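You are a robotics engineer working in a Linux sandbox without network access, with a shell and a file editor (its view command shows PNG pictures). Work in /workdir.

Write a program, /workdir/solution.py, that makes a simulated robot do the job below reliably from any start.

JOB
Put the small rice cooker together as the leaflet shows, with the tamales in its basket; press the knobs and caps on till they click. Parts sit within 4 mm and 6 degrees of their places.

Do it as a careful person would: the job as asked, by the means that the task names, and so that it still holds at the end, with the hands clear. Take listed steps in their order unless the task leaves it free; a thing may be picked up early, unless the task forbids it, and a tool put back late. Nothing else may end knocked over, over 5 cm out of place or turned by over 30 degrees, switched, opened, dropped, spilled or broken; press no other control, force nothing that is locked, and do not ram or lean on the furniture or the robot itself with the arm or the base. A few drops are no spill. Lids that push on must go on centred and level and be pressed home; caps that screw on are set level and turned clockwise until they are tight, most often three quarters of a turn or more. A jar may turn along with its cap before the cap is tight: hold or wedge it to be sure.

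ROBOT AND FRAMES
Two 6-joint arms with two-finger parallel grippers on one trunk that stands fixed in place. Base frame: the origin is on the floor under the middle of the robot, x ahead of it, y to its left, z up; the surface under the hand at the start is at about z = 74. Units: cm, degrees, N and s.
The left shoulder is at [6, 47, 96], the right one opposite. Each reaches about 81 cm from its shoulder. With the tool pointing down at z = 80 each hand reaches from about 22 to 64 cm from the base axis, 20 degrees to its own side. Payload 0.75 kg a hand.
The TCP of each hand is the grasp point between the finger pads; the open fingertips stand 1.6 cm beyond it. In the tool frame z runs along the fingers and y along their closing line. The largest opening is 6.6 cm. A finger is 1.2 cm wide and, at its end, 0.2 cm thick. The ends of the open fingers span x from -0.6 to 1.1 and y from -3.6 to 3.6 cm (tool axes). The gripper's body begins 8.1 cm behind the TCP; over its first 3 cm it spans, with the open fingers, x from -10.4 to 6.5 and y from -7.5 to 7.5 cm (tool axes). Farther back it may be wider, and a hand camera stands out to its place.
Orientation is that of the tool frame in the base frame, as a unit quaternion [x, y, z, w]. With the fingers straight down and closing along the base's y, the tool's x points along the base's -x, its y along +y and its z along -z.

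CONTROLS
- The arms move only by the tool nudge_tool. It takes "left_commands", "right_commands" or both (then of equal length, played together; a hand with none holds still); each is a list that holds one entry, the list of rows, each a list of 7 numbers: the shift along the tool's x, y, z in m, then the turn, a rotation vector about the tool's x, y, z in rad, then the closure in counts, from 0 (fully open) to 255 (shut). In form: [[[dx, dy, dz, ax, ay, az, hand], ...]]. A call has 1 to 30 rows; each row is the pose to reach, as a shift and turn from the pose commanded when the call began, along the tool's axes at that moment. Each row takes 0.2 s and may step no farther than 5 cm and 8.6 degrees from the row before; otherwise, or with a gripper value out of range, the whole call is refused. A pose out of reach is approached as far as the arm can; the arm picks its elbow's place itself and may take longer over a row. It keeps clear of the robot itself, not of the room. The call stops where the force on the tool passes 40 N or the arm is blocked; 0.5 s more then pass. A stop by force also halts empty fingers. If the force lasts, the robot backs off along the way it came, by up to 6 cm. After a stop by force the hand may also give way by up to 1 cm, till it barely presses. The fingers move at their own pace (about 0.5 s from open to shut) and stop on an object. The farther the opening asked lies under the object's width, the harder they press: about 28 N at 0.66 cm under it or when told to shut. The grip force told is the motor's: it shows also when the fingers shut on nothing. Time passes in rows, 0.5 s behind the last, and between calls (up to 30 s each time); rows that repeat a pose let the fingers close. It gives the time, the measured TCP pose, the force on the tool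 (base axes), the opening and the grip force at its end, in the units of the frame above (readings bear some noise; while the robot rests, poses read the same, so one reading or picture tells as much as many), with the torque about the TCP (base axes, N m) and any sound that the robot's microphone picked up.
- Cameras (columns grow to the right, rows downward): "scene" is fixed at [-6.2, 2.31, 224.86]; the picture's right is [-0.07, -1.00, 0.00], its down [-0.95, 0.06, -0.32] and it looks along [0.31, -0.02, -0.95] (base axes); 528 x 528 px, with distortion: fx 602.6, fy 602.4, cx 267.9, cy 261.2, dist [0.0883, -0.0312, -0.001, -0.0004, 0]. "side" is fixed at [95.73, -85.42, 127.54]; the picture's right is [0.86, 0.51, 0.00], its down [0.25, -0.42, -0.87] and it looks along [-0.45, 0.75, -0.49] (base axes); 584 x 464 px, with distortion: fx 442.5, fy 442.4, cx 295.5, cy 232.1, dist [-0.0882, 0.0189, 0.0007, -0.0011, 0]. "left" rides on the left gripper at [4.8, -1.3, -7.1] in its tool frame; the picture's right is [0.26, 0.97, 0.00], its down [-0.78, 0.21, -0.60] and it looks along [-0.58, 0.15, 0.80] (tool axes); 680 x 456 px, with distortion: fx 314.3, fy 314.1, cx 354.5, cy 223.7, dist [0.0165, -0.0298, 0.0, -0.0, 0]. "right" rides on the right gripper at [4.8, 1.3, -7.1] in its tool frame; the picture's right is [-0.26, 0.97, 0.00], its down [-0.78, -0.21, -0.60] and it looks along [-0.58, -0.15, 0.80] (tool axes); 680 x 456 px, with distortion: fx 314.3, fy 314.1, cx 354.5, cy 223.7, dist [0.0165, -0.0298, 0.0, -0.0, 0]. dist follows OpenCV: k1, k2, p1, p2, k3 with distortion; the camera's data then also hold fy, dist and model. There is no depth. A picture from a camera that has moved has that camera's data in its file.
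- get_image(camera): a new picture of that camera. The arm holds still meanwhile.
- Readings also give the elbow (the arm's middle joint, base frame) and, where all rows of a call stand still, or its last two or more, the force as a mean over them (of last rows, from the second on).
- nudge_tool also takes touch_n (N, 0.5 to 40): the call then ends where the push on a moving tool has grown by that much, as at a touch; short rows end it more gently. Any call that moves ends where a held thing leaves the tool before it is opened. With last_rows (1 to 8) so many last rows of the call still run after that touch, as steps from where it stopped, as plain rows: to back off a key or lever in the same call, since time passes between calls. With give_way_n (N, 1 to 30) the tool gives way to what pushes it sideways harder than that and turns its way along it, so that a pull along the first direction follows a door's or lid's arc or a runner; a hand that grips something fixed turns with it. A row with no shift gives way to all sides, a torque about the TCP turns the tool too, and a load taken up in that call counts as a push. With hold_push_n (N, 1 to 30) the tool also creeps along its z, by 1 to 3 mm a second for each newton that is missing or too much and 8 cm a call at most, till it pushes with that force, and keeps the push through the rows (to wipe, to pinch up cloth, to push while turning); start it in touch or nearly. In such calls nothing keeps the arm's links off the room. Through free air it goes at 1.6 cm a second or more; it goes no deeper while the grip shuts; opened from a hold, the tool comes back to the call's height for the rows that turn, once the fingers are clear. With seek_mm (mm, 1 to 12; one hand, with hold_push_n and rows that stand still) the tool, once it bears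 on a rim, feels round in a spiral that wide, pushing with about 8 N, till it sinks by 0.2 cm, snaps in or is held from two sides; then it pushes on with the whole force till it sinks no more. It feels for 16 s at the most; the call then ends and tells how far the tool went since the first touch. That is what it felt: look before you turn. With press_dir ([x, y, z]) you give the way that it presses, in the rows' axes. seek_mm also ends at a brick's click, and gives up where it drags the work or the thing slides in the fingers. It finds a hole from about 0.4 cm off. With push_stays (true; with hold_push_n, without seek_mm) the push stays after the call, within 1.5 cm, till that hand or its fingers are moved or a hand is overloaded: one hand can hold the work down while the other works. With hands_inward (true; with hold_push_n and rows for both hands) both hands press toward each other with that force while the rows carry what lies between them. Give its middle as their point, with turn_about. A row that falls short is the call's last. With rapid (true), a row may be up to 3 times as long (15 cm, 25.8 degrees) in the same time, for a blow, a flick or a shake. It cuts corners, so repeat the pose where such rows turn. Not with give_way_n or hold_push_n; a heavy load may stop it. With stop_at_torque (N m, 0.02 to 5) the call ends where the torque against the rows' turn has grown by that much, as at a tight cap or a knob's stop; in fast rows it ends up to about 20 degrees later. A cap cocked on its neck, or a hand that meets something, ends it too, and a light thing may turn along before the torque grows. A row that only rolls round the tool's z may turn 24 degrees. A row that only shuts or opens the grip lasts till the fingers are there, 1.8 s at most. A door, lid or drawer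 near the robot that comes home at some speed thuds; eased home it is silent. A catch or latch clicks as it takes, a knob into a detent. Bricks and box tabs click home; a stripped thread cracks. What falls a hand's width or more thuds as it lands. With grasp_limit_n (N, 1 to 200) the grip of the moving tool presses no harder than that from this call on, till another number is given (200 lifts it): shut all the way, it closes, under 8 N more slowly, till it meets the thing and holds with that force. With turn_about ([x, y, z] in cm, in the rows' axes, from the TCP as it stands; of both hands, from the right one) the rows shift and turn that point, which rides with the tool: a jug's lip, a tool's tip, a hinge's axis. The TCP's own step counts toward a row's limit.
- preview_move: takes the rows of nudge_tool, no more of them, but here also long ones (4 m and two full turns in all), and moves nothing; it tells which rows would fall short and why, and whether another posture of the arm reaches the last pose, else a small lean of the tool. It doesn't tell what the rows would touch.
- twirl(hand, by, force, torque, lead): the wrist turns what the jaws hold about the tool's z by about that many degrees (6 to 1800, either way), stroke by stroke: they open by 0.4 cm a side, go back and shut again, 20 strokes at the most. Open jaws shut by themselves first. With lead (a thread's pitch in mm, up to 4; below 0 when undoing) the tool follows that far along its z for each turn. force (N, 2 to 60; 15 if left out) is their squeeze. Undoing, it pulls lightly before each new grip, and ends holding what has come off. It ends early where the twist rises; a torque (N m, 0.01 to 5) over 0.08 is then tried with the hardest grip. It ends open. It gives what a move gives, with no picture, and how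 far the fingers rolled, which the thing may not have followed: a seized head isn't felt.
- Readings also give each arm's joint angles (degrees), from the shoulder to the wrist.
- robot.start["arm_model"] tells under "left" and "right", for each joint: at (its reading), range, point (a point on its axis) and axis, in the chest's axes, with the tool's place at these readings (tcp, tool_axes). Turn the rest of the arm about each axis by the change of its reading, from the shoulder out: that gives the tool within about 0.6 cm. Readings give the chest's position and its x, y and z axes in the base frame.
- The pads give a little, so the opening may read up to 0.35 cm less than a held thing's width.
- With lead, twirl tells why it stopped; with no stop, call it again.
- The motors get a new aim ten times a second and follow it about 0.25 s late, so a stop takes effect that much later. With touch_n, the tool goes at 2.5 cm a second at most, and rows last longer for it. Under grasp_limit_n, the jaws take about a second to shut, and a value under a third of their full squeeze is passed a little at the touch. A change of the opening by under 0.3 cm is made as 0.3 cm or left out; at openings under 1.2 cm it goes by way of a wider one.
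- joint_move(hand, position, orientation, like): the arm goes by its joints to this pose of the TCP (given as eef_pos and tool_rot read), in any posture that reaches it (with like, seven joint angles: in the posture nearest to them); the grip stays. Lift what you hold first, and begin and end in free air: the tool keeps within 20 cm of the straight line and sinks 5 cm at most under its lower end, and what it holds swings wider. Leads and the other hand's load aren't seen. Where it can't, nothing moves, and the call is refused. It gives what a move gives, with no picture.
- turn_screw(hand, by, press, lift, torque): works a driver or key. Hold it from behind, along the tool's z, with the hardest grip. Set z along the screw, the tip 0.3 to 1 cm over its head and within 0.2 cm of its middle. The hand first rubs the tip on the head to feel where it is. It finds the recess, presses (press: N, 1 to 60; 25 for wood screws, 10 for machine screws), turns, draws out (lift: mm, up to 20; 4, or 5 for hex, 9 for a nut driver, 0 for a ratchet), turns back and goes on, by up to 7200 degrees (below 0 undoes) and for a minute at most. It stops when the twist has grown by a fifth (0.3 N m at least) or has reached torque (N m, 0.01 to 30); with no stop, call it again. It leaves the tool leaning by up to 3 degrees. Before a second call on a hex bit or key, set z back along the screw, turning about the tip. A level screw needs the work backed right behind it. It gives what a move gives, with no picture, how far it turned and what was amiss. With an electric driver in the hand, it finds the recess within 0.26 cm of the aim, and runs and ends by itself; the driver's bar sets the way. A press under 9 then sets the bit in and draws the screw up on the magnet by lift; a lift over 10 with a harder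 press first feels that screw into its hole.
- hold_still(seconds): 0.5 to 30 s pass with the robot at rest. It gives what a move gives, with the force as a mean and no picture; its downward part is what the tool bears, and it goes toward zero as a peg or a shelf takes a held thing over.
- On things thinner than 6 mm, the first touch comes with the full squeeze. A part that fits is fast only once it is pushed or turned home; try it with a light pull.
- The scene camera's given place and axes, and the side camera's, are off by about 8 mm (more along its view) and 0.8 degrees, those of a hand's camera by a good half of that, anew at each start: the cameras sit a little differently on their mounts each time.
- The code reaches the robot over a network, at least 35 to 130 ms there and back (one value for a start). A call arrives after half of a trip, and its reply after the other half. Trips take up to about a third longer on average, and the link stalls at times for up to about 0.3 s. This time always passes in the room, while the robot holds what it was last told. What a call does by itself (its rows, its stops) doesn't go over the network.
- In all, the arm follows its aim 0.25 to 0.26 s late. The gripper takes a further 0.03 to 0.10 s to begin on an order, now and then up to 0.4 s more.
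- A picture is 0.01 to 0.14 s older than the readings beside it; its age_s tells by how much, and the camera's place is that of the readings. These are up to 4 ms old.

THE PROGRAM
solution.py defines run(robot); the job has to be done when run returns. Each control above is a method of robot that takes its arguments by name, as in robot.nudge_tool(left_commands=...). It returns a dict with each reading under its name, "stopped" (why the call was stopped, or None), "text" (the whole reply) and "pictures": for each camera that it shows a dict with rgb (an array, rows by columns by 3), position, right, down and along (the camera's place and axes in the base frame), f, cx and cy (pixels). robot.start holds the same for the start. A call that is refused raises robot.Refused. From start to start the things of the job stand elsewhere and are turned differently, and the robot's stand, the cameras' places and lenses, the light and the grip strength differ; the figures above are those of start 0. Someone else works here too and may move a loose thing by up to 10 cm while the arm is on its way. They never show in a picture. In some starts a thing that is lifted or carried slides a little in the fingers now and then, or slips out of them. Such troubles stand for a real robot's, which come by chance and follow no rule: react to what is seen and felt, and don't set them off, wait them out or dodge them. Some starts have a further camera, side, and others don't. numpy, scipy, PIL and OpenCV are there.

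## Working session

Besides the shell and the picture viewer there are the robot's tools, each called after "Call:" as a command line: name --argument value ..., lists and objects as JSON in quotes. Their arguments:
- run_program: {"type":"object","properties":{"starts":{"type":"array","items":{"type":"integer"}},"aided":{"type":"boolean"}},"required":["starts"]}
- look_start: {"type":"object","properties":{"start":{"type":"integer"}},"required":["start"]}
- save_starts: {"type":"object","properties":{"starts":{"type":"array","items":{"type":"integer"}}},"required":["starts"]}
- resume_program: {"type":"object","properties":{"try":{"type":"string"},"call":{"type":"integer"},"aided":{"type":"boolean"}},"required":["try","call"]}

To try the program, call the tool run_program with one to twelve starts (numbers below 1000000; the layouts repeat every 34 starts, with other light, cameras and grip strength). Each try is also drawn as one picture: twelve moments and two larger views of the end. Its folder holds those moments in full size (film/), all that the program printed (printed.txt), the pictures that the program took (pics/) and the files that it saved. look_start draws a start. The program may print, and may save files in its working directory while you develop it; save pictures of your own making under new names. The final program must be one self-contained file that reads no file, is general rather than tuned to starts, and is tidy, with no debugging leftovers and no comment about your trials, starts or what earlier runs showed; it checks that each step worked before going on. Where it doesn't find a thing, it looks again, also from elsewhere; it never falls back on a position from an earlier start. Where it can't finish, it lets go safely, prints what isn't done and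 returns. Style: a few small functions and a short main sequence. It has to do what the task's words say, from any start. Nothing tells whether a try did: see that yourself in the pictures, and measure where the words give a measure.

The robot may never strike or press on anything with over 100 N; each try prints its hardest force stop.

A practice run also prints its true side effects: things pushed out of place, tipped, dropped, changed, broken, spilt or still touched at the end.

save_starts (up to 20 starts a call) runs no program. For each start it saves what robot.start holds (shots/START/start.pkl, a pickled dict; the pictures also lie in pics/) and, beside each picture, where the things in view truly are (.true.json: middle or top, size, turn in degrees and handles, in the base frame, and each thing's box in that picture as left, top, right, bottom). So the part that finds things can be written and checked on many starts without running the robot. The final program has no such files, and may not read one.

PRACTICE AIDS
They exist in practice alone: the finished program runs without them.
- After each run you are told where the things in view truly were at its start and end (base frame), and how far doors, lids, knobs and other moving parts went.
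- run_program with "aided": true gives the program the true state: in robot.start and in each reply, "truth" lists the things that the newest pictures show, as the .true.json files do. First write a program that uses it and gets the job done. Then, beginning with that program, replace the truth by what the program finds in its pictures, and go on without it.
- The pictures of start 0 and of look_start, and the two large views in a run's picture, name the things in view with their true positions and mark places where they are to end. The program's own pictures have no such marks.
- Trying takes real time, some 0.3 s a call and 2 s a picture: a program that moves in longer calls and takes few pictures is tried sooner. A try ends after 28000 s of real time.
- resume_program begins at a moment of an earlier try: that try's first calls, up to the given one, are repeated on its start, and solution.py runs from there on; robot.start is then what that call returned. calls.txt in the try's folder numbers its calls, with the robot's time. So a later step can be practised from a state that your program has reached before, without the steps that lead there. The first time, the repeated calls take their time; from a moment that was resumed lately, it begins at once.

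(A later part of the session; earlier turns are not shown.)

```bash
cd /workdir; cat src/a_geometry.py src/b_shapes.py
```

```text
"""Assembles the small rice cooker. Units are cm, degrees and N; poses are 4 x 4 matrices."""
import contextlib
import functools
import itertools
from collections import Counter, namedtuple

import cv2
import numpy as np
from scipy.sparse.csgraph import dijkstra
from scipy.spatial.transform import Rotation

# ---------------------------------------------------------------- geometry

EX, EY, EZ = np.eye(3)
TABLE = 74.0


class Trouble(Exception):
    """A step did not work out."""


def unit(v):
    return v / np.maximum(np.linalg.norm(v, axis=-1, keepdims=True), 1e-9)


def frame(position=(0, 0, 0), rotation=np.eye(3)):
    pose = np.zeros(np.broadcast_shapes(np.shape(position)[:-1], np.shape(rotation)[:-2]) + (4, 4))
    pose[..., :3, :3], pose[..., :3, 3], pose[..., 3, 3] = rotation, position, 1
    return pose


def inv(pose):
    return np.linalg.inv(pose)


def apply(pose, points):
    """The points in the pose's parent frame; a stack of poses gives a stack of results."""
    origin = pose[:3, 3] if pose.ndim == 2 else pose[..., None, :3, 3]
    return np.asarray(points, float) @ np.swapaxes(pose[..., :3, :3], -1, -2) + origin


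def turn(axis, degrees):
    """Rotation matrices about a unit axis."""
    a = np.radians(degrees)[..., None, None]
    cross = np.cross(np.eye(3), axis)
    return np.eye(3) + np.sin(a) * cross + (1 - np.cos(a)) * (cross @ cross)


def upright(position, yaw=0.0):
    return frame(position, turn(EZ, yaw))


def angle(a, b):
    return np.degrees(np.arccos(np.clip(np.sum(unit(a) * unit(b), -1), -1, 1)))


def heading(v):
    return np.degrees(np.arctan2(v[..., 1], v[..., 0]))


def wrap(degrees, period=360):
    return (degrees + period / 2) % period - period / 2


def shifted(pose, by):
    return frame(pose[..., :3, 3] + by, pose[..., :3, :3])


def twisted(pose, twist):
    """The pose after a shift and a turn (rad) about its own origin, both in its parent's axes."""
    return frame(pose[:3, 3] + twist[:3], Rotation.from_rotvec(twist[3:]).as_matrix() @ pose[:3, :3])


def twist_between(a, b):
    return np.r_[b[:3, 3] - a[:3, 3], Rotation.from_matrix(b[:3, :3] @ a[:3, :3].T).as_rotvec()]


def spread(position, degrees):
    """Standard deviations of a twist, from numbers or triples."""
    return np.r_[np.broadcast_to(position, 3), np.radians(np.broadcast_to(degrees, 3))]
# ---------------------------------------------------------------- shapes

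class Shape:
    """A union of tubes and boxes, with samples along the edges that a camera can see."""

    def __init__(self):
        self.tubes, self.boxes, self.edges = [], [], np.zeros((0, 12))

    def edge(self, points, tangents, normals, rounding, swing=45, crease=0.5):
        """Edge samples: the surface normal swings by +-swing about `normals`, round `points`."""
        columns = np.broadcast_arrays(points, tangents, normals, [rounding, np.radians(swing), crease])
        self.edges = np.vstack([self.edges, np.hstack(columns)])
        return self

    def line(self, a, b, count, normal, rounding=0.0, swing=0, crease=1):
        return self.edge(np.linspace(a, b, count + 2)[1:-1], unit(np.subtract(b, a)), normal, rounding, swing, crease)

    def rim(self, radius, z, out, up, rounding=0.08, at=(0, 0), crease=0.5):
        radial = turn(EZ, np.arange(0, 360, 12 if radius < 3 else 4)) @ EX
        points = radial * (radius - out * rounding) + [*at, z - up * rounding]
        return self.edge(points, np.cross(EZ, radial), unit(out * radial + up * EZ), rounding,
                         45 if out and up else 90, crease)

    def tube(self, radius, z0, z1, bore=0, at=(0, 0), rounding=0.08, rims=True):
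        self.tubes.append((*at, z0, z1, radius, bore, 0.06 + 0.3 * rounding))
        self.line((*at, z0), (*at, z1), int(np.clip(3 * (z1 - z0), 1, 14)), EX, radius, 180, 0)
        if rims:
            self.rim(radius, z0, 1, -1, rounding, at).rim(radius, z1, 1, 1, rounding, at)
        if rims and bore:
            self.rim(bore, z1, -1, 1, rounding, at)
        return self

    def box(self, centre, half, rounding):
        self.boxes.append((*centre, *half, rounding))
        core = np.array(half) - rounding
        for i, along in enumerate(np.eye(3)):
            u, v = np.roll(along, 1), np.roll(along, 2)
            for side in (u + v, u - v, v - u, -u - v):
                self.line(centre + (side - along) * core, centre + (side + along) * core, min(int(4 * half[i]) + 1, 14),
                          unit(side), rounding, 45, 0.3 * (rounding < 0.5))
        return self

    def outline(self, eye):
        """Points, tangents, outward normals and weights of the edges that face the eye."""
        p, t, m = self.edges[:, :3], self.edges[:, 3:6], self.edges[:, 6:9]
        rounding, swing, crease = self.edges[:, 9:].T
        sight = eye - p
        sight -= np.sum(sight * t, 1)[:, None] * t
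        sine = np.minimum(rounding / (np.linalg.norm(sight, axis=1) + 1e-6), 1)[:, None]
        sight = unit(sight)
        aside = np.sqrt(1 - sine ** 2) * np.cross(t, sight)
        normals = np.array([sine * sight + aside, sine * sight - aside, m])
        weight = 1.0 * (np.sum(normals * m, 2) >= np.cos(swing))
        weight[2] = crease * (np.sum(sight * m, 1) > np.sin(swing))
        k, i = np.nonzero(weight)
        return p[i] + rounding[i, None] * normals[k, i], t[i], normals[k, i], weight[k, i]

    def hides(self, points, eye):
        """Which of the points this shape hides from the eye."""
        ray = eye - points
        ray[np.abs(ray) < 1e-9] = 1e-9
        hidden = np.zeros(len(points), bool)
        for x, y, z0, z1, radius, bore, slack in self.tubes:
            span = np.sort((np.array([[z0 + slack], [z1 - slack]]) - points[:, 2]) / ray[:, 2], 0).clip(0, 1)
            start, way = points[:, :2] - (x, y), ray[:, :2]
            nearest = np.clip(-np.sum(start * way, 1) / np.sum(way * way, 1), *span)
            r = np.linalg.norm(start + np.array([nearest, *span])[..., None] * way, axis=2)
            hidden |= (span[1] > span[0]) & (r[0] < radius - slack) & (r[1:].max(0) > bore + slack * (bore > 0))
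        for box in np.array(self.boxes):
            half = box[3:6] - 0.06 - 0.45 * box[6]
            span = np.sort([(box[:3] - half - points) / ray, (box[:3] + half - points) / ray], 0)
            hidden |= span[0].max(1).clip(0) < span[1].min(1).clip(None, 1)
        return hidden

    def hulls(self):
        """The corner points of each convex piece."""
        ring, corners = turn(EZ, np.arange(0, 360, 20)) @ EX, np.array(list(itertools.product((-1, 1), repeat=3)))
        return ([np.vstack([ring * radius + [x, y, z] for z in (z0, z1)]) for x, y, z0, z1, radius, *_ in self.tubes]
                + [box[:3] + corners * box[3:6] for box in np.array(self.boxes)])

    def corners(self):
        return np.vstack(self.hulls())

    def skin(self):
        """Centres and radii of small balls along the edges."""
        edges = self.edges[self.edges[:, 9] < 1][::2]
        return edges[:, :3], edges[:, 9]

    def distance(self, points):
        """Signed distance of the points from the shape; narrow bores count as filled."""
        best = np.full(len(points), np.inf)
        cores = [(np.abs(points - box[:3]) - box[3:6] + box[6], box[6]) for box in np.array(self.boxes)]
        for x, y, z0, z1, radius, bore, _ in self.tubes:
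            r = np.hypot(points[:, 0] - x, points[:, 1] - y)
            across = np.maximum(r - radius, bore - r) if bore > 3 else r - radius
            cores.append((np.c_[across, np.maximum(z0 - points[:, 2], points[:, 2] - z1)], 0))
        for gap, rounding in cores:
            best = np.minimum(best, np.linalg.norm(gap.clip(0), axis=1) + gap.max(1).clip(None, 0) - rounding)
        return best


def body_shape():
    """Origin under the axis; x to the right as seen from the console, y to the back."""
    shape = Shape().tube(9.2, 1.7, 11.5, 7.85, rims=False).tube(8.87, 0, 3.3, rims=False)
    shape.rim(9.19, 11.53, 1, 1, 0.02, crease=0.2).rim(7.86, 11.5, -1, 1, 0.05, crease=0).rim(7.85, 11.35, 1, 1, 0.01)
    shape.rim(9.2, 1.7, 1, -1, 0.3).rim(8.87, 0, 1, -1, 0.05).box((0, -10.5, 2.02), (5.0, 4.5, 2.02), 0.6)
    for x in (-2.6, 2.6):
        shape.tube(0.4, 4.0, 4.9, at=(x, -12.9), rounding=0.05)
    return shape.tube(2.37, 7.25, 8.4, 1.87, (-9.3, -8.4), 0.06).tube(2.06, 7.25, 8.4, 1.57, (9.3, -8.4), 0.06)


def pot_shape():
    shape = Shape().tube(7.55, 0, 9.4, 7.3, rims=False).rim(7.5, 0.05, 1, -1, 0.3).rim(7.44, 9.44, 0, 1, 0.1)
    shape.tubes.append((0, 0, 0, 0.3, 7.5, 0, 0.08))
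    return shape


def basket_shape():
    shape = Shape().tube(8.38, 0.82, 5.0, 8.12, rims=False).tube(8.2, 0.6, 1.2, rims=False)
    for y, half in ((2.12, 4.95), (-2.12, 4.95), (6.36, 3.5), (-6.36, 3.5)):
        shape.box((0, y, 1.435), (half, 0.18, 0.235), 0.02)
    return shape.rim(8.38, 0.83, 1, -1).rim(8.245, 5.0, 0, 1, 0.125).rim(8.1, 1.22, -1, 1, 0.01)


def outer_lid_shape():
    shape = Shape().tube(8.94, 0.03, 2.4, rounding=0.15).tube(1.7, 2.4, 4.0, 0.9)
    return shape.tube(1.0, 2.4, 3.6, 0.57, (5.5, 0)).rim(0.5, 2.4, -1, 1, 0.02, (-5.5, 0), 1)


def tamale_shape():
    shape = Shape().box((0, 0, 1.14), (4.0, 1.39, 1.14), 0.74)
    for corner in np.array(list(itertools.product((-1, 1), repeat=3))):
        tangents = turn(unit(corner), np.arange(0, 180, 15)) @ unit(np.cross(corner, EZ))
        shape.edge(corner * [3.26, 0.65, 0.4] + 1.14 * EZ, tangents, unit(corner), 0.74, 40, 0)
    return shape


def paddle_shape():
    shape = Shape().tube(0.9, 0, 10.2)
    shape.boxes += [(0, 0, 13.3, 2.4, 0.3, 1.9, 0.2), (0, 0, 13.3, 1.3, 0.3, 3.55, 0.2)]
    radial = turn(EY, np.arange(-150, 151, 7.5)) @ EZ
    outward = unit(radial / [2.6, 1, 3.7])
    for face in (EY, -EY):
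        shape.edge(radial * [2.55, 0, 3.65] + 13.3 * EZ + 0.25 * face, np.cross(EY, outward), unit(outward + face), 0.05)
    return shape


def leaflet_shape():
    """The sheet, with the room that its stand takes behind it."""
    shape, corners = Shape(), np.array([(0, -21.1, 0), (0, 21.1, 0), (0, 21.1, 30), (0, -21.1, 30)])
    shape.boxes.append((7, 0, 15, 7, 22.3, 15, 0.2))
    for a, b in zip(corners, np.roll(corners, 1, 0)):
        shape.line(a, b, 30, unit(a + b - 30 * EZ), 0.01, 90, 0)
    return shape


def finger_edges(opening):
    """The sharp edges of both fingers in the tool frame."""
    shape, tip, heel = Shape(), (0.88, 0, 1.64), (-0.12, 0, 1.64)
    for side in (1, -1):
        for a, b, count in ((tip, heel, 6), (heel, (-2.12, 0.55, -4), 20), ((0.88, 0.2, 1.64), (1.72, 1.97, -2.5), 20)):
            a, b = (np.add(p, opening / 2 * EY) * [1, side, 1] for p in (a, b))
            shape.line(a, b, count, unit([4.8, 0, -7.1] - a))
    return shape


def finger_hulls(opening):
    """Corner points of the convex pieces of both fingers in the tool frame."""
    blade = [(x, y, 1.64) for x in (-0.12, 0.88) for y in (0, 0.2)]
    blade += [(1.95, 0.5, -3.6), (1.9, 2.35, -3.3), (-2.55, 0.65, -5.2), (-2.55, 2.5, -5.2)]
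    knuckle = [(x, y, z) for y in (0.55, 2.5) for x, z in ((1.9, -3.4), (2.4, -4.2), (2.45, -5), (1.9, -5.6), (-2.5, -5.2))]
    return [np.add(piece, opening / 2 * EY) * [1, side, 1] for side in (1, -1) for piece in (blade, knuckle)]


SHAPES = {
    "body": body_shape(), "pot": pot_shape(), "basket": basket_shape(), "outer lid": outer_lid_shape(),
    "inner lid": Shape().tube(8.42, 0.77, 0.98, rounding=0.05).tube(0.8, 1.0, 4.2).tube(0.53, 4.2, 5.2),
    "drip cup": Shape().tube(2.29, 3.18, 4.8, 1.65).tube(1.68, 0, 3.18),
    "paddle holder": Shape().tube(1.99, 4.45, 6.1, 1.13).tube(1.42, 0, 4.45),
    "float valve": Shape().tube(0.79, 1.22, 2.7).tube(0.4, 0, 1.22, rounding=0.04),
    "lid knob": Shape().tube(1.9, 0, 1.79).rim(1.05, 2.2, 1, 1, 0.02),
    "vent cap": Shape().tube(1.45, 0, 1.7, rounding=0.12),
    "timer knob": Shape().tube(1.35, 0, 1.8, rounding=0.12),
    "button cap": Shape().tube(1.05, 0, 1.6, rounding=0.12),
    "tamale": tamale_shape(), "paddle": paddle_shape(), "leaflet": leaflet_shape(),
    "paddle socket": Shape().tube(1.5, 0, 3.45, 0.92), "valve socket": Shape().tube(1.02, 0, 1.0, 0.45),
}
```

```bash
cd /workdir; cat src/c_vision.py src/d_belief.py
```

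```text
# ---------------------------------------------------------------- pictures

GAMMA = 2.2
WOOD = (188, 154, 114)
BLUER = np.float32([-0.15, -0.32, 0.94])


def table_grid(cell, low=(22, -68), high=(84, 68)):
    x, y = np.meshgrid(np.arange(low[0], high[0], cell), np.arange(low[1], high[1], cell))
    return np.dstack([x, y, np.full_like(x, TABLE + 0.2, float)])


def sample(image, pixels):
    flat = np.float32(pixels).reshape(len(pixels), -1, 2)
    values = cv2.remap(image, flat, None, cv2.INTER_LINEAR, borderMode=cv2.BORDER_REPLICATE)
    return values.reshape(pixels.shape[:-1] + image.shape[2:])


def slopes(rgb):
    """Fine and coarse slopes in linear light, yellow against blue stressed, with gains that even out dark and bright."""
    layers = []
    for blur, boost in ((0.7, 40), (2.5, 100)):
        tone = cv2.GaussianBlur(np.float32(rgb / 255) ** GAMMA, (0, 0), blur)
        level = cv2.blur(tone.mean(2), (3, 3)) ** (1 / GAMMA) + 0.02
        gain = boost / (level + 0.2) / (GAMMA * level ** (GAMMA - 1))
        tone += 2 * (tone @ BLUER)[..., None] * BLUER
        layers.append([cv2.Sobel(tone, cv2.CV_32F, *order, scale=1 / 8) for order in ((1, 0), (0, 1))] + [gain])
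    return layers


def camera_pose(picture):
    axes = np.array([picture["right"], picture["down"], picture["along"]], float).T
    return frame(picture["position"], Rotation.from_matrix(axes).as_matrix())


class View:
    """One picture, with the camera that took it."""

    def __init__(self, picture, camera):
        self.rgb, self.camera, self.pose = picture["rgb"], camera, camera.pose
        self.focal = np.array([picture["f"], picture.get("fy", picture["f"])])
        self.centre = np.array([picture["cx"], picture["cy"]])
        self.dist = np.array(picture.get("dist", np.zeros(5)), float)
        self.free = np.ones(self.rgb.shape[:2], np.uint8)
        self.layers = slopes(self.rgb)

    def without(self, hulls, margin):
        """The picture's free part less the convex hulls of these point sets."""
        covered = np.zeros_like(self.free)
        for points in hulls:
            if np.all((points - self.pose[:3, 3]) @ self.pose[:3, 2] > -1):
                cv2.fillConvexPoly(covered, cv2.convexHull(np.int32(self.project(points).clip(-3000, 3000))), 1)
        return self.free * (1 - cv2.dilate(covered, np.ones((2 * margin + 1,) * 2, np.uint8)))

    def cover(self, centres, radii):
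        """Takes the balls out of the picture's free part."""
        offsets = centres - self.pose[:3, 3]
        depth, distance = offsets @ self.pose[:3, 2], np.linalg.norm(offsets, axis=1)
        ahead = depth > 0.5 * distance
        sizes = (self.focal[0] * radii * distance)[ahead] / depth[ahead] ** 2 + 3
        for pixel, size in zip(self.project(centres[ahead]), sizes):
            cv2.circle(self.free, np.int32(pixel), int(size), 0, -1)

    def fineness(self, thing):
        """How much wider than usual the thing's edges scatter in this picture, because it is near."""
        nearest = np.linalg.norm(apply(thing.pose, thing.shape.corners) - self.pose[:3, 3], axis=1).min()
        return float(np.clip(self.focal[0] / nearest / 22, 1, 2))

    def colours(self):
        """Lightness, redness and blueness of each pixel, as log ratios to those of the wooden table."""
        pixels = self.project(table_grid(1.5).reshape(-1, 3))
        seen = np.float32(sample(self.rgb, np.vstack([pixels[self.shows(pixels)], self.centre])))
        seen = seen[(seen[:, 2] < 0.78 * seen[:, 0]) & (seen[:, 0] > seen[:, 1]) & (seen[:, 0] > 60)]
        log = np.log((self.rgb + np.float32(8)) / (np.median(np.vstack([seen, WOOD]), 0) + 8))
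        return np.float32(np.dstack([log.mean(2), log[..., 0] - log[..., 1], log[..., 2] - log[..., 1]]))

    def project(self, points):
        local = (points - self.pose[:3, 3]) @ self.pose[:3, :3]
        xy = local[..., :2] / np.maximum(local[..., 2:], 0.05)
        x, y = xy[..., :1], xy[..., 1:]
        k1, k2, p1, p2, k3 = self.dist
        r2 = np.minimum(x * x + y * y, 2.2)
        xy = xy * (1 + r2 * (k1 + r2 * (k2 + r2 * k3)) + 2 * p1 * y + 2 * p2 * x) + r2 * [p2, p1]
        return xy * self.focal + self.centre

    def shows(self, pixels):
        size = np.array(self.free.shape[::-1])
        cell = np.clip(pixels, 0, size - 1).astype(int)
        return np.all((pixels > 2) & (pixels < size - 3), -1) & (self.free[cell[..., 1], cell[..., 0]] > 0)

    def edginess(self, pixels, normals, coarse=False):
        """Strength (0..1) of an edge across the normals at pixels (samples, places, 2), and the raw slope."""
        gx, gy, gain = (sample(layer, pixels) for layer in self.layers[int(coarse)])
        nx, ny = normals[:, None, :1], normals[:, None, 1:]
        across = np.linalg.norm(gx * nx + gy * ny, axis=2)
        excess = ((across - 1.5 * np.linalg.norm(gy * nx - gx * ny, axis=2)) * gain - 0.15).clip(0)
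        return excess / (excess + 1.2), across

    def outline(self, thing, others):
        """Points, pixels, outward pixel normals and weights of the thing's visible edges."""
        eye, pose = self.pose[:3, 3], thing.pose
        points, tangents, normals, weight = thing.shape.outline(apply(inv(pose), eye))
        points, ahead, outward = (apply(pose, points + 0.02 * d) for d in (0, tangents, normals))
        pixels = self.project(points)
        keep = self.shows(pixels)
        for other in [thing] + [other for other in others if other is not thing]:
            if keep.any():
                local = inv(other.pose)
                keep[keep] = ~other.shape.hides(apply(local, points[keep]), apply(local, eye))
        points, pixels = points[keep], pixels[keep]
        across = unit(self.project(ahead[keep]) - pixels)[:, ::-1] * [1, -1]
        across *= np.where(np.sum(across * (self.project(outward[keep]) - pixels), 1) < 0, -1, 1)[:, None]
        return points, pixels, across, weight[keep]

    def peaks(self, pixels, normals, reach):
        """Offsets and strengths of the picture's edges along each normal."""
        steps = np.arange(-np.ceil(reach) - 1, np.ceil(reach) + 2)
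        strength, slope = self.edginess(pixels[:, None] + steps[:, None] * normals[:, None], normals)
        before, here, after = slope[:, :-2], slope[:, 1:-1], slope[:, 2:]
        peak = (here > before) & (here >= after)
        offsets = steps[1:-1] + peak * 0.5 * (after - before) / np.maximum(2 * here - before - after, 1e-6)
        return offsets, strength[:, 1:-1] * peak

    def support(self, thing, others, reach=1.5):
        """The share of the thing's visible outline that lies on edges, and how much outline there is."""
        _, pixels, normals, weight = self.outline(thing, others)
        if len(pixels) < 4:
            return 0.0, 0.0
        reach *= self.fineness(thing)
        offsets, strength = self.peaks(pixels, normals, reach)
        return weight @ (strength * (np.abs(offsets) < reach)).max(1) / weight.sum(), weight.sum()

    def best_shift(self, pixels, normals, weight, reach):
        """The shift in pixels that lays an outline best on the picture's edges."""
        pick = np.linspace(0, len(pixels) - 1, min(len(pixels), 200)).astype(int)
        steps = np.linspace(-reach, reach, 51)
        shifts = np.stack(np.meshgrid(steps, steps), -1).reshape(-1, 2)
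        places = pixels[pick, None] + shifts
        strength = np.where(self.shows(places), self.edginess(places, normals[pick], reach > 25)[0], 0.15)
        score = cv2.GaussianBlur((weight[pick] @ strength).reshape(51, 51), (0, 0), 1.0).ravel()
        return shifts[np.argmax(score * (1 - 0.15 * np.sum(shifts ** 2, 1) / reach ** 2))]
# ---------------------------------------------------------------- what is where, and how surely

class Node:
    """A pose relative to a parent node, or to the base frame."""

    def __init__(self, local, parent=None):
        self.local, self.parent = local, parent

    @property
    def pose(self):
        return self.parent.pose @ self.local if self.parent else self.local

    def rides_on(self, node):
        return self is node or bool(self.parent and self.parent.rides_on(node))

    def motions(self):
        """The twists, in the parent's axes, that go with the node's six unknowns."""
        return np.eye(6)

    def correct(self, step):
        self.local = twisted(self.local, step)


class Thing(Node):
    def __init__(self, name, local, parent=None, shape=None):
        super().__init__(local, parent)
        self.name, self.shape = name, shape or SHAPES[name]
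        self.step, self.placings, self.clicked, self.failures = None, 0, False, []


class Belief:
    """A Kalman filter over nodes, fed by fitting outlines to the edges in pictures."""

    def __init__(self):
        self.slots, self.cov, self.random = {}, np.zeros((0, 0)), np.random.default_rng(0)

    def doubt(self, node, deviations, keep=0.0):
        """Makes the node uncertain by six deviations, or by rows of twists; `keep` is the share of the old error that stays."""
        if node not in self.slots:
            self.slots[node] = slice(len(self.cov), len(self.cov) + 6)
            self.cov = np.pad(self.cov, (0, 6))
        slot = self.slots[node]
        self.cov[slot] *= keep
        self.cov[:, slot] *= keep
        twists = np.diag(deviations) if np.ndim(deviations) == 1 else np.array(deviations)
        self.cov[slot, slot] += twists.T @ twists
        return node

    def save(self):
        return self.cov.copy(), [(node, dict(vars(node))) for node in self.slots]

    def restore(self, saved):
        self.cov = saved[0].copy()
        for node, state in saved[1]:
            vars(node).update(state)

    def correct(self, step):
        for node, slot in self.slots.items():
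            node.correct(step[slot])

    def jacobian(self, node):
        """How the node twists about the base frame's origin for each unknown."""
        result = np.zeros((6, len(self.cov)))
        while node:
            if node in self.slots:
                own = np.kron(np.eye(2), node.parent.pose[:3, :3] if node.parent else np.eye(3)) @ node.motions()
                own[:3] += np.cross(node.pose[:3, 3], own[3:].T).T
                result[:, self.slots[node]] = own
            node = node.parent
        return result

    def pixel_jacobian(self, view, thing, points, normals):
        """How far the thing's points move along the pixel normals for each unknown."""
        pixels = view.project(points)
        slope = np.stack([np.sum((view.project(points + 0.01 * d) - pixels) * normals, 1) for d in np.eye(3)], 1) / 0.01
        return np.hstack([slope, np.cross(points, slope)]) @ (self.jacobian(thing) - self.jacobian(view.camera))

    def update(self, jacobian, residual, deviations):
        spreads = jacobian @ self.cov @ jacobian.T + np.diag(np.square(deviations))
        gain = np.linalg.solve(spreads, jacobian @ self.cov).T
        self.correct(gain @ residual)
        self.cov = self.cov - gain @ spreads @ gain.T

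    def level(self, node, height):
        """Takes in that the node stands level on its parent, at this height."""
        residual = np.array([height - node.local[2, 3], node.local[1, 2], -node.local[0, 2]])
        self.update(np.eye(len(self.cov))[self.slots[node]][2:5], residual, spread(0.03, 0.15)[2:5])

    def follow(self, views):
        for view in views:
            if view.camera in self.slots:
                view.pose = view.camera.pose

    def lock(self, view, thing, others):
        """Looks for the thing as widely as it is uncertain, and moves the belief there."""
        self.follow([view])
        points, pixels, normals, weight = view.outline(thing, others)
        if len(points) > 15:
            jacobian = self.pixel_jacobian(view, thing, np.tile(points.mean(0), (2, 1)), np.eye(2))
            reach = min(3 * np.linalg.eigvalsh(jacobian @ self.cov @ jacobian.T).max() ** 0.5, 110)
            if reach > 6:
                self.update(jacobian, view.best_shift(pixels, normals, weight, reach), [1 + 0.04 * reach] * 2)
                self.follow([view])

    def measure(self, views, things, others, reach):
        """For all outline samples: their jacobian, their weight, and the edges (offsets, strengths) within reach."""
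        self.follow(views)
        rows = []
        for view, thing in itertools.product(views, things):
            points, pixels, normals, weight = view.outline(thing, others)
            if len(points) > 3:
                scale = view.focal[0] / np.linalg.norm(points - view.pose[:3, 3], axis=1)
                weight = weight / (1 + weight.sum() / 100) / (1 + (scale / 20) ** 2)
                rows.append((self.pixel_jacobian(view, thing, points, normals), weight, *view.peaks(pixels, normals, reach)))
        return [np.concatenate(column) for column in zip(*rows)]

    def grope(self, views, things, others, reach=30):
        """The step, of very many within the doubt, that lays most of the things' outlines on edges."""
        found = self.measure(views, things, others, reach)
        if not found:
            return 0.0
        jacobian, weight, _, strength = found
        root = np.linalg.cholesky(self.cov)
        left, sizes, right = np.linalg.svd(jacobian @ root, full_matrices=False)
        ways, rows = (left * sizes)[:, :12], np.arange(len(weight))
        nearby = np.lib.stride_tricks.sliding_window_view(np.pad(strength ** 2, ((0, 0), (10, 10))), 19, 1)
        trials = 1.2 * self.random.normal(size=(6000, ways.shape[1]))
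        for width in (4, 3, 2.3, 1.8, 1.4, 1.2):
            profile = (nearby * np.exp(-0.5 * np.square(np.arange(-9, 10) / width))).max(2)
            cells = np.rint(trials @ ways.T).astype(int).clip(-reach - 1, reach + 1) + reach + 1
            score = 400 * profile[rows, cells] @ weight / (weight.sum() + 10) - 0.5 * np.sum(trials ** 2, 1)
            best = trials[np.argsort(-score)[:200]]
            jitter = np.minimum(0.35 * width / (ways.std(0) + 1e-6), 0.5) * self.random.normal(size=(15, *best.shape))
            trials = np.vstack([best, *(best + jitter)])
        return root @ right[:12].T @ best[0]

    def fit(self, views, things, others, reaches=(6, 3, 2), moved=0.0):
        """Lays the things' outlines on the edges that lie within reach (pixels) of them, after a first step."""
        prior = information = np.linalg.inv(self.cov)
        moved = moved + np.zeros(len(prior))
        self.correct(moved)
        for reach in reaches:
            found = self.measure(views, things, others, reach)
            if not found:
                break
            jacobian, weight, offsets, strength = found
            step = np.zeros(len(prior))
            for width in reach * np.array([0.5, 0.45, 0.4, 0.35, 0.3, 0.27]):
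                likely = strength * np.exp(-0.5 * ((offsets - (jacobian @ step)[:, None]) / width) ** 2)
                total = likely.sum(1) + 1e-9
                trust = weight * total / (total + 0.15) / (2 * width ** 2 + 2)
                information = (jacobian.T * trust) @ jacobian + prior
                pull = jacobian.T @ (trust * (likely * offsets).sum(1) / total) - prior @ moved
                step = np.linalg.solve(information, pull)
            self.correct(step)
            moved += step
        self.cov = np.linalg.inv(information)
        self.follow(views)
```

```bash
cd /workdir; cat src/e_arm.py src/f_find.py
```

```text
# ---------------------------------------------------------------- arms

UPPER_ARM, FOREARM, HAND = 30.59, 30.0, 20.0
JOINT_AXES = (EZ, EY, EY, EZ, EY, EZ)
JOINT_RANGE = np.array([[-170, -85, 12, -171, 12, -171], [170, 81, 162, 171, 124, 171]])
STIFFNESS = np.array([160, 240, 300, 55, 110, 50])  # N m per rad
WIDEST = 6.59
PAD = np.array([0.35, 0, 1.0])


def links(q):
    """The frames of the six joints and of the tool, relative to the shoulder, for stacks of joint angles."""
    frames = [np.eye(4)]
    for i, (axis, length) in enumerate(zip(JOINT_AXES, (0, 0, UPPER_ARM, FOREARM, 0, 0))):
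        frames.append(frames[-1] @ frame(length * EZ, turn(axis, q[..., i])))
    return frames[1:] + [frames[-1] @ frame(HAND * EZ)]


def joint_angles(tool):
    """The elbow-up joint angles for stacks of tool poses relative to the shoulder; NaN beyond reach."""
    wrist = tool[..., :3, 3] - HAND * tool[..., :3, 2]
    span = np.linalg.norm(wrist, axis=-1)
    span = np.where((span < UPPER_ARM + FOREARM) & (span > 5), span, np.nan)
    lift = np.degrees(np.arccos((UPPER_ARM ** 2 + span ** 2 - FOREARM ** 2) / (2 * UPPER_ARM * span)))
    elbow = np.degrees(np.arccos((span ** 2 - UPPER_ARM ** 2 - FOREARM ** 2) / (2 * UPPER_ARM * FOREARM)))
    waist, shoulder = heading(wrist), angle(wrist, EZ) - lift
    hand = turn(EY, -shoulder - elbow) @ turn(EZ, -waist) @ tool[..., :3, :3]
    return np.stack([waist, shoulder, elbow, heading(hand[..., 2]), angle(hand[..., 2], EZ),
                     heading(hand[..., 2, :] * [-1, 1, 1])], -1)


def pointing(azimuth, tilt, roll=0.0):
    """A tool rotation whose fingers lean from straight down toward the azimuth, the camera beneath them."""
    return turn(EZ, azimuth) @ turn(EY, np.subtract(180, tilt)) @ turn(EZ, roll)


def lead(q, drift):
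    """How far the command has to lead each joint against its sag, and its friction in the way it drifts."""
    out = UPPER_ARM * np.sin(np.radians(q[1])) + FOREARM * np.sin(np.radians(q[1] + q[2]))
    sag = np.array([0, 0.044 * out - 0.7, 0.45, 0, 0.3, 0])
    friction = np.array([0.14, 0.023 * out, 0.35, 0.25, 0.25, 0.2])
    return friction * drift - sag


def hand_balls(opening, side):
    """Rows of x, y, z and radius that cover the hand in the tool frame, with some room round its bulky parts."""
    balls = [(5.5, -1.45 * side, -7.8, 1.75), (4.3, -side, -10.2, 2)] + [(0, 0, z, 3.8) for z in (-12.5, -15, -18)]
    balls += [(x, y, -9, 1.8) for x in (-0.7, 0.7) for y in np.linspace(-6.4, 6.4, 7)]
    balls += [(x, y, z, 2.2) for x in (-9, -6.5) for y in (-1, 1) for z in (-11, -13)]
    for finger in (1, -1):
        balls += [(x, finger * (opening / 2 + 1.5), z, 1.25) for x in (-1.4, 1.4) for z in (-4.6, -6.6)]
        for up in (0.1, 0.7, 1.5, 2.4, 3.5, 4.8):
            radius = 0.1 + 0.167 * up
            balls += [(x, finger * (opening / 2 + 0.1 + 0.263 * up), 1.64 - up, radius + 0.04 * up)
                      for x in (radius - 0.12 - 0.355 * up, 0.88 + 0.204 * up - radius)]
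    return np.array(balls)


class Joints(Node):
    """The way from shoulder to tool; its unknowns are the offsets of the joints' readings."""

    def __init__(self, parent):
        self.parent, self.read, self.offsets = parent, np.zeros(6), np.zeros(6)

    @property
    def local(self):
        return links(self.read + self.offsets)[-1]

    def motions(self):
        *joints, tool = links(self.read + self.offsets)
        axes = [joint[:3, :3] @ axis for joint, axis in zip(joints, JOINT_AXES)]
        return np.array([np.r_[np.cross(a, tool[:3, 3] - joint[:3, 3]), a] for joint, a in zip(joints, axes)]).T

    def correct(self, step):
        self.offsets = self.offsets + np.degrees(step)


class Arm:
    """One arm with its hand and camera. Poses are true ones; joint angles are as the motors read them."""

    def __init__(self, robot, belief, name):
        self.robot, self.belief, self.name, self.side = robot, belief, name, 1 if name == "left" else -1
        self.shoulder = frame(np.add(robot.start["chest position"], (6, 47 * self.side, 0)))
        self.base = belief.doubt(Node(self.shoulder), spread(0.9, (0.25, 0.25, 0.01)))
        self.joints = belief.doubt(Joints(self.base), np.radians([1.2, 1.2, 1.5, 3, 3, 3]))
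        self.tool = belief.doubt(Node(np.eye(4), self.joints), spread(0.1, 0.25))
        self.pinch = belief.doubt(Node(frame(PAD), self.tool), spread(0.1, 1))
        self.drift, self.bias, self.grip, self.reply = np.zeros(6), np.zeros(6), 0, robot.start
        self.partner, self.held, self.grasp, self.clicked, self.snags = None, None, None, False, 0
        self.joints.read = self.arrived = joint_angles(inv(self.shoulder) @ self.read_pose())
        mount = inv(self.read_pose()) @ camera_pose(robot.start["pictures"][name])
        self.camera = belief.doubt(Node(mount, self.tool), spread(0.5, 0.3))

    def reading(self, what):
        return self.reply[f"{self.name}_{what}"]

    def read_pose(self):
        return frame(self.reading("eef_pos"), Rotation.from_quat(self.reading("tool_rot")).as_matrix())

    @property
    def q(self):
        return self.joints.read

    def stand(self, q):
        """Takes note of new joint angles; the small error that the arm's model leaves fades as it moves."""
        keep = np.exp(-np.abs(q - self.q) @ [1, 1, 1, 0.4, 0.4, 0.3] / 60)
        self.joints.read = q
        self.tool.local = twisted(np.eye(4), keep * twist_between(np.eye(4), self.tool.local))
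        self.belief.doubt(self.tool, spread(0.1, 0.25) * np.sqrt(1.01 - keep ** 2), keep)

    def solve(self, poses):
        return joint_angles(inv(self.base.pose) @ poses @ inv(self.tool.local)) - self.joints.offsets

    def pose_at(self, q):
        return self.base.pose @ links(q + self.joints.offsets)[-1] @ self.tool.local

    def balls(self, q, opening):
        """Centres and radii of balls that cover the arm, for stacks of joint angles."""
        frames, hand = links(q + self.joints.offsets), hand_balls(opening, self.side)
        shoulder, elbow, wrist, tool = (self.base.pose @ frames[i] for i in (1, 2, 4, 6))
        steps = np.linspace(0, 1, 8)[:, None]
        limbs = [a[..., None, :3, 3] * (1 - steps) + b[..., None, :3, 3] * steps for a, b in ((shoulder, elbow), (elbow, wrist))]
        return np.concatenate([apply(tool @ self.tool.local, hand[:, :3]), *limbs], -2), np.r_[hand[:, 3], [6] * 8, [4.5] * 8]

    def send(self, poses, **options):
        """One call through command poses that are given relative to the present command."""
        rows = [[*(pose[:3, 3] / 100), *Rotation.from_matrix(pose[:3, :3]).as_rotvec(), self.grip] for pose in poses]
        try:
            reply = self.robot.nudge_tool(**{f"{self.name}_commands": [np.array(rows, float).tolist()]}, **options)
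        except self.robot.Refused as refusal:
            raise Trouble(f"the {self.name} arm refused: {refusal}") from refusal
        for arm in (self, self.partner):
            arm.reply = reply
            q = joint_angles(inv(arm.shoulder) @ arm.read_pose())
            if not np.isnan(q).any():
                arm.stand(q)
        self.arrived = self.q
        self.clicked |= any(sound in str(self.reply.get("heard")) for sound in ("snap", "click"))
        if self.reply.get("heard"):  # DBG
            note("heard", self.reply["heard"])  # DBG
        if self.reply["stopped"]:
            self.drift, self.bias = np.zeros(6), np.zeros(6)
            raise Trouble(f"the {self.name} arm was stopped: {self.reply['stopped']}")

    def command(self, commands, pace):
        """Moves the command through these joint angles, the first being the present ones."""
        poses = links(evenly(np.array(commands), pace))[-1]
        for first in range(0, len(poses) - 1, 29):
            part = inv(poses[first]) @ poses[first + 1:first + 30]
            self.send([*part, part[-1]])

    def go(self, path, pace=1.0):
        """Goes through the joint angles of the path, leading each joint by its friction."""
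        commands = [self.arrived + lead(self.arrived, self.drift)]
        for before, q in zip([self.q, *path], path):
            self.drift = np.clip(self.drift + (q - before) / 0.04, -1, 1)
            commands += [before + lead(before, self.drift), q + lead(q, self.drift)]
        self.command(commands, pace)

    def push(self, force):
        """Bends the soft joints so that the pads press straight down with this force on what bears them."""
        motions = self.joints.motions()
        lever = motions[:3] + np.cross(motions[3:].T, self.joints.local[:3, :3] @ PAD).T
        before, self.bias = self.bias, np.degrees(-force * lever[2] / 100 / STIFFNESS)
        self.command([self.q + before, self.q + self.bias], 0.35)

    def line(self, goal):
        """The joint angles along a straight way to a pose."""
        start = self.tool.pose
        twist = twist_between(start, goal)
        count = int(np.linalg.norm(twist * [1, 1, 1, 15, 15, 15])) + 1
        path = self.solve(np.array([twisted(start, twist * (i + 1) / count) for i in range(count)]))
        if not np.all((path > JOINT_RANGE[0] - 4) & (path < JOINT_RANGE[1] + 3)):
            raise Trouble(f"the {self.name} arm cannot reach there")
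        return path

    def move(self, goal, pace=0.35):
        self.go(self.line(goal), pace)

    def lag(self, goal):
        """From where the pads would be at the goal to where they are."""
        return apply(self.tool.pose, PAD) - apply(goal, PAD)

    def set_fingers(self, opening, **options):
        self.grip = float(np.clip(255 * (1 - opening / WIDEST), 0, 255))
        for _ in range(3):
            with contextlib.suppress(Trouble):
                return self.send([np.eye(4)] * 2, **options)

    @property
    def opening(self):
        return self.reading("opening")


def evenly(path, pace):
    """Joint angles along the path, a row apart, with a soft start and end."""
    path = np.concatenate([np.linspace(a, b, 6, endpoint=False) for a, b in zip(path, path[1:])] + [path[-1:]])
    poses = links(path)[-1]
    shift = np.linalg.norm(np.diff(poses[:, :3, 3], axis=0), axis=1)
    swing = Rotation.from_matrix((inv(poses[:-1]) @ poses[1:])[:, :3, :3]).magnitude()
    way = np.r_[0, np.cumsum(np.maximum(shift / 4.0, np.degrees(swing) / 7.5) / pace + 1e-9)]
    speed = np.convolve(np.ones(int(way[-1]) + 1), np.ones(1 if way[-1] < 1 else 3))
    marks = np.r_[0, np.cumsum(speed)] / speed.sum() * way[-1]
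    return np.stack([np.interp(marks, way, joint) for joint in path.T], 1)
# ---------------------------------------------------------------- finding things

# mean and deviation of lightness, redness and blueness (see View.colours)
WHITE = (0.40, -0.17, 0.23), (0.22, 0.10, 0.10)
GREY = (0.17, -0.16, 0.26), (0.20, 0.09, 0.10)
BLACK = (-1.15, -0.13, 0.28), (0.40, 0.15, 0.20)
GREEN = (-0.45, -0.60, -0.32), (0.45, 0.18, 0.18)
BLUE = (-0.20, -0.50, 0.62), (0.45, 0.17, 0.20)
RED = (-0.60, 0.85, 0.00), (0.45, 0.35, 0.25)
ORANGE = (-0.30, 0.45, -0.55), (0.40, 0.20, 0.25)
MAIZE = (0.08, -0.02, -0.17), (0.32, 0.07, 0.08)
BARE = (-0.10, 0.00, -0.05), (0.60, 0.12, 0.15)

# Half length and half width from above, height, and the least turn after which it looks the same (0: round).
Kind = namedtuple("Kind", "colour length width height period")
KINDS = {
    "body": Kind(WHITE, 9.2, 9.2, 11.5, 360), "basket": Kind(GREEN, 8.3, 8.3, 5.0, 180),
    "pot": Kind(BLACK, 7.5, 7.5, 9.4, 0), "outer lid": Kind(WHITE, 8.9, 8.9, 2.4, 360),
    "inner lid": Kind(GREY, 8.4, 8.4, 1.0, 0), "drip cup": Kind(BLUE, 2.3, 2.3, 4.8, 0),
    "vent cap": Kind(GREEN, 1.45, 1.45, 1.7, 0), "button cap": Kind(ORANGE, 1.05, 1.05, 1.6, 0),
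    "float valve": Kind(RED, 0.8, 0.8, 2.7, 0), "paddle holder": Kind(BLACK, 2.0, 2.0, 6.1, 0),
    "lid knob": Kind(BLACK, 1.9, 1.9, 2.2, 0), "paddle": Kind(GREY, 0.9, 0.9, 17.0, 180),
    "timer knob": Kind(GREY, 1.35, 1.35, 1.8, 0), "tamale": Kind(MAIZE, 3.9, 1.3, 2.2, 180),
    "leaflet": Kind(WHITE, 21, 21, 30, 360),
    "paddle socket": Kind(BLACK, 0.9, 0.9, 3.45, 0), "valve socket": Kind(BLACK, 0.5, 0.5, 1.0, 0),
}
BIG = ("body", "basket", "pot", "outer lid", "inner lid")
WATCHED = (*BIG, "tamale", "paddle")
TOP_HEAVY = ("paddle", "float valve")
FIXTURES = ("leaflet", "paddle socket", "valve socket")
WHOLE_TABLE = (22, -68), (84, 68)
MAT = (16.5, 15.5)  # half length and half width

# A way to rest on the table: the pose over the middle of its footprint, that footprint at some heights,
# the turns that have to be tried, and how likely it is.
Stance = namedtuple("Stance", "pose length width heights yaws odds")


def stances(name):
    kind = KINDS[name]
    if name == "leaflet":
        return [Stance(frame(rotation=turn(EY, 28.6)), 0, 0, [10], np.arange(-15, 16, 5), 1.0)]
    heights = np.arange(kind.height - 0.2, 1.5, -3.5) if name.startswith("paddle") else [kind.height - 0.2]
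    yaws = np.arange(0, kind.period + 1e-3, 4 if name in BIG else 12)
    standing = Stance(np.eye(4), kind.length, kind.width, heights, yaws, 1.0)
    on_side = frame((-kind.height / 2, 0, kind.width), turn(EY, 90) @ turn(EZ, 90))
    lying = Stance(on_side, kind.height / 2, kind.width, [1.5 * kind.width], np.arange(0, 360, 15), 0.9)
    return [standing] if name in (*BIG, *FIXTURES, "tamale") else [standing, lying]


def oblong(stance):
    return stance.length > stance.width + 1


def likeness(colours, name):
    mean, deviation = np.float32(KINDS[name].colour if name in KINDS else BARE)
    return np.exp(-0.5 * np.square((colours - mean) / deviation).sum(-1))


def colour_maps(views, masks, name, grid, heights):
    """For each place of the grid: how much the views see the thing's colour at these heights, and how much they see."""
    sums = 0.0
    for view, mask in zip(views, masks):
        layers = np.float32(np.dstack([mask * likeness(view.colours, name), mask]))
        sharpness = np.minimum(view.focal[0] / np.linalg.norm(grid - view.pose[:3, 3], axis=2) / 8, 1) ** 2
        for height in heights:
            pixels = view.project(grid + height * EZ)
            sums += sample(layers, pixels) * (sharpness * view.shows(pixels) / len(heights) / len(views))[..., None]
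    return np.float32(sums)


def contrast(maps, stance, yaw, cell, wall):
    """How much more of the colour lies on the footprint than just round it, wherever it is laid."""
    reach = int((max(stance.length, stance.width) + 1.5) / cell)
    x, y = (np.dstack(np.mgrid[-reach:reach + 1, -reach:reach + 1][::-1] * cell) @ turn(EZ, yaw)[:2, :2]).transpose(2, 0, 1)
    outside = np.hypot((np.abs(x) - abs(stance.length - stance.width)).clip(0), y) - stance.width
    inner, outer = (cv2.filter2D(maps, -1, np.float32(zone / zone.sum()))
                    for zone in ((outside < 0) & (outside > -wall), (outside > 0.3) & (outside < 1.4)))
    return inner[..., 0] / (inner[..., 1] + 0.02) - 0.8 * outer[..., 0] / (outer[..., 1] + 0.005)


def coloured_places(name, stance, views, masks, area, level):
    """The places, this high over the table, whose colours look most like the thing."""
    cell = 0.6 if name in BIG else 0.35
    grid = table_grid(cell, *area) + level * EZ
    maps = colour_maps(views, masks, name, grid, stance.heights)
    yaws = np.arange(0, 180, 10 if oblong(stance) else 180)
    scores = np.array([contrast(maps, stance, yaw, cell, 1.5 if name == "body" else 99) for yaw in yaws])
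    best = scores.max(0)
    for _ in range(3 if name in BIG else 10):
        spot = np.unravel_index(best.argmax(), best.shape)
        if best[spot] > max(0.03, 0.25 * scores.max()):
            for reverse in (0, 180) if oblong(stance) and stance.odds < 1 else (0,):
                yield upright(grid[spot], yaws[scores[:, spot[0], spot[1]].argmax()] + reverse)
        best[np.linalg.norm(grid - grid[spot], axis=2) < max(3, stance.length)] = 0


class Guess:
    """A thing put on trial at some place, with the views that show that place best."""

    def __init__(self, name, stance, place, views, others):
        self.stance, self.anchor, self.large = stance, Node(place), name in BIG or name == "leaflet"
        self.thing, middle = Thing(name, stance.pose, self.anchor), place[:3, 3] + EZ * stance.heights[0] / 2
        self.views = sorted((view for view in views if view.shows(view.project(middle))),
                            key=lambda view: np.linalg.norm(view.pose[:3, 3] - middle) / view.focal[0])[:5]
        self.others = [other for other in others if np.linalg.norm(other.pose[:3, 3] - middle) < 25]
        self.score = self.slide(3.5 if self.large else 2.1, 21)

    def slide(self, reach, count):
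        """Moves along the table to where the edges fit best, and tells how much speaks for that place."""
        steps = np.linspace(-reach, reach, count)
        slides = np.dstack([*np.meshgrid(steps, steps), np.zeros((count, count))]).reshape(-1, 3)
        score = np.zeros(len(slides))
        for view in self.views:
            points, pixels, normals, weight = (column[::2] for column in view.outline(self.thing, self.others))
            if len(points):
                rates = np.stack([view.project(points + d) - pixels for d in np.eye(3)], 1)
                coarse = self.large and np.abs(rates[0]).max() > 5
                score += weight @ (view.edginess(pixels[:, None] + slides @ rates, normals, coarse)[0] - 0.2)
        score = cv2.GaussianBlur(score.reshape(count, count), (0, 0), 0.7)
        self.anchor.local = shifted(self.anchor.local, slides[score.argmax()])
        return score.max()

    def settle(self, deviations, reaches, widely=True):
        belief = Belief()
        belief.doubt(self.anchor, deviations)
        seen = self.views, [self.thing], self.others
        belief.fit(*seen, reaches, belief.grope(*seen) if widely else 0.0)

    def judge(self):
        """The fit's score, less what speaks against it: another colour, or a place that is taken."""
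        def depth(points, others):
            return -min((other.shape.distance(apply(inv(other.pose) @ self.thing.pose, points)).min() for other in others), default=1)

        seen = self.views, self.thing, self.others
        sure = [other for other in self.others if other.parent or other.name in ("body", self.thing.name)]
        apart = depth([[0, 0, min(KINDS[self.thing.name].height / 2, 3)]], self.others) < 0
        clash = depth(self.thing.shape.skin[0], sure) > 0.45
        return apart * self.stance.odds * agreement(*seen) - max(0.25 - tint(*seen), 0) - 0.2 * clash

    def refine(self):
        """Fits the thing as it rests on the table, and tells its score."""
        deviations = spread((0.6, 0.6, 0.2), looseness(self.thing.name) / (1 if len(self.views) > 1 else 3))
        self.settle(deviations, (7, 4) if self.large else (4,), not self.large)
        place, turns = self.anchor.local, []
        for yaw in [0] if oblong(self.stance) or self.thing.name == "leaflet" else self.stance.yaws:
            self.anchor.local = place @ upright((0, 0, 0), yaw)
            turns.append((self.slide(0, 1) if self.large else self.slide(1, 11), self.anchor.local))
        self.anchor.local = max(turns, key=lambda option: option[0])[1]
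        self.settle(deviations, (5, 3, 2), not self.large)
        return self.judge()

    def lean(self):
        """Fits the thing as it may rest on a neighbour, aslant and higher up, and tells its score."""
        self.anchor.local = shifted(self.anchor.local, EZ)
        for scale in (1, 1, 1, 0.5, 0.2):
            self.settle(scale * spread(1.2, 9), (5, 3))
        seen = sum(view.support(self.thing, self.others)[1] > 10 for view in self.views)
        return 0.8 * self.judge() * (seen > 1 and lowest(self.thing.name, self.thing.pose) > TABLE - 0.5)


def agreement(views, thing, others):
    """The share of the thing's outline that lies on edges, over the views; little outline counts for less."""
    shares, amounts = np.array([view.support(thing, others) for view in views] + [(0, 8)]).T
    return shares @ amounts / amounts.sum()


def tint(views, thing, others):
    """How much of the thing's colour lies just inside its outline."""
    inside = []
    for view in views:
        points, pixels, normals, weight = view.outline(thing, others)
        depth = np.maximum(0.4 * view.focal[0] / np.linalg.norm(points - view.pose[:3, 3], axis=1), 2.5)
        if np.any(weight == 1):
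            inside.extend(likeness(sample(view.colours, (pixels - depth[:, None] * normals)[weight == 1]), thing.name))
    return np.mean(inside) if inside else 0.0


def lowest(name, pose):
    return apply(pose, SHAPES[name].corners)[:, 2].min()


def looseness(name):
    """How far a thing may tilt (degrees) where it lies on the edge of a mat, and how far it may be turned."""
    return np.array([1, 1, 0]) * min(6, 9 / KINDS[name].length) + [0, 0, 10]


def find(name, views, others, area=WHOLE_TABLE, everywhere=False, fallen=False, level=0.0):
    """The best guess for a thing that is none of the others, and its score. Goes by colour, or tries everywhere."""
    hulls = [apply(other.pose, hull) for other in others for hull in other.shape.hulls() if not level]
    masks, best, score = [view.without(hulls, 2) for view in views], None, 0.0
    for stance in stances(name):
        if everywhere:
            spots = table_grid(7 if name in BIG or name == "leaflet" else 4, *area).reshape(-1, 3)
            places = [upright(spot, yaw) for spot in spots for yaw in (stance.yaws if name == "leaflet" else [0])]
        else:
            places = coloured_places(name, stance, views, masks, area, level)
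        guesses = sorted((Guess(name, stance, place, views, others) for place in places), key=lambda guess: -guess.score)
        for guess in guesses[:4]:
            for fit in (guess.refine, guess.lean)[:1 + fallen]:
                if guess.views and score < 0.52 and (result := fit()) > score:
                    best, score = Thing(name, guess.thing.pose), result
        if score >= 0.52 or everywhere:
            break
    return best, score


def on_mats(mats, points):
    """Which of the points are over one of the mats."""
    return np.any([np.all(np.abs(apply(inv(mat), points)[..., :2]) < MAT, -1) for mat in mats], 0)


def find_mats(views, things):
    """The poses of the two mats: on either side, the oblong in which the least bare wood shows."""
    masks = [view.without([apply(t.pose, hull) for t in things for hull in t.shape.hulls()], 2) for view in views]
    grid, yaws = table_grid(1), range(-12, 13, 2)
    wood, seen = np.moveaxis(colour_maps(views, masks, "table", grid, [0]), 2, 0)
    oblongs = [on_mats([upright((0, 0, 0), yaw)], table_grid(1, (-22, -22), (23, 23))) for yaw in yaws]
    scores = np.array([cv2.filter2D((0.35 * seen - wood) / (seen + 0.005), -1, np.float32(oblong), borderType=cv2.BORDER_CONSTANT)
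                       for oblong in oblongs])
    bests = [np.unravel_index(np.argmax(scores * (side * grid[..., 1] > 15)), scores.shape) for side in (1, -1)]
    return [upright(grid[row, column], yaws[i]) for i, row, column in bests]
```

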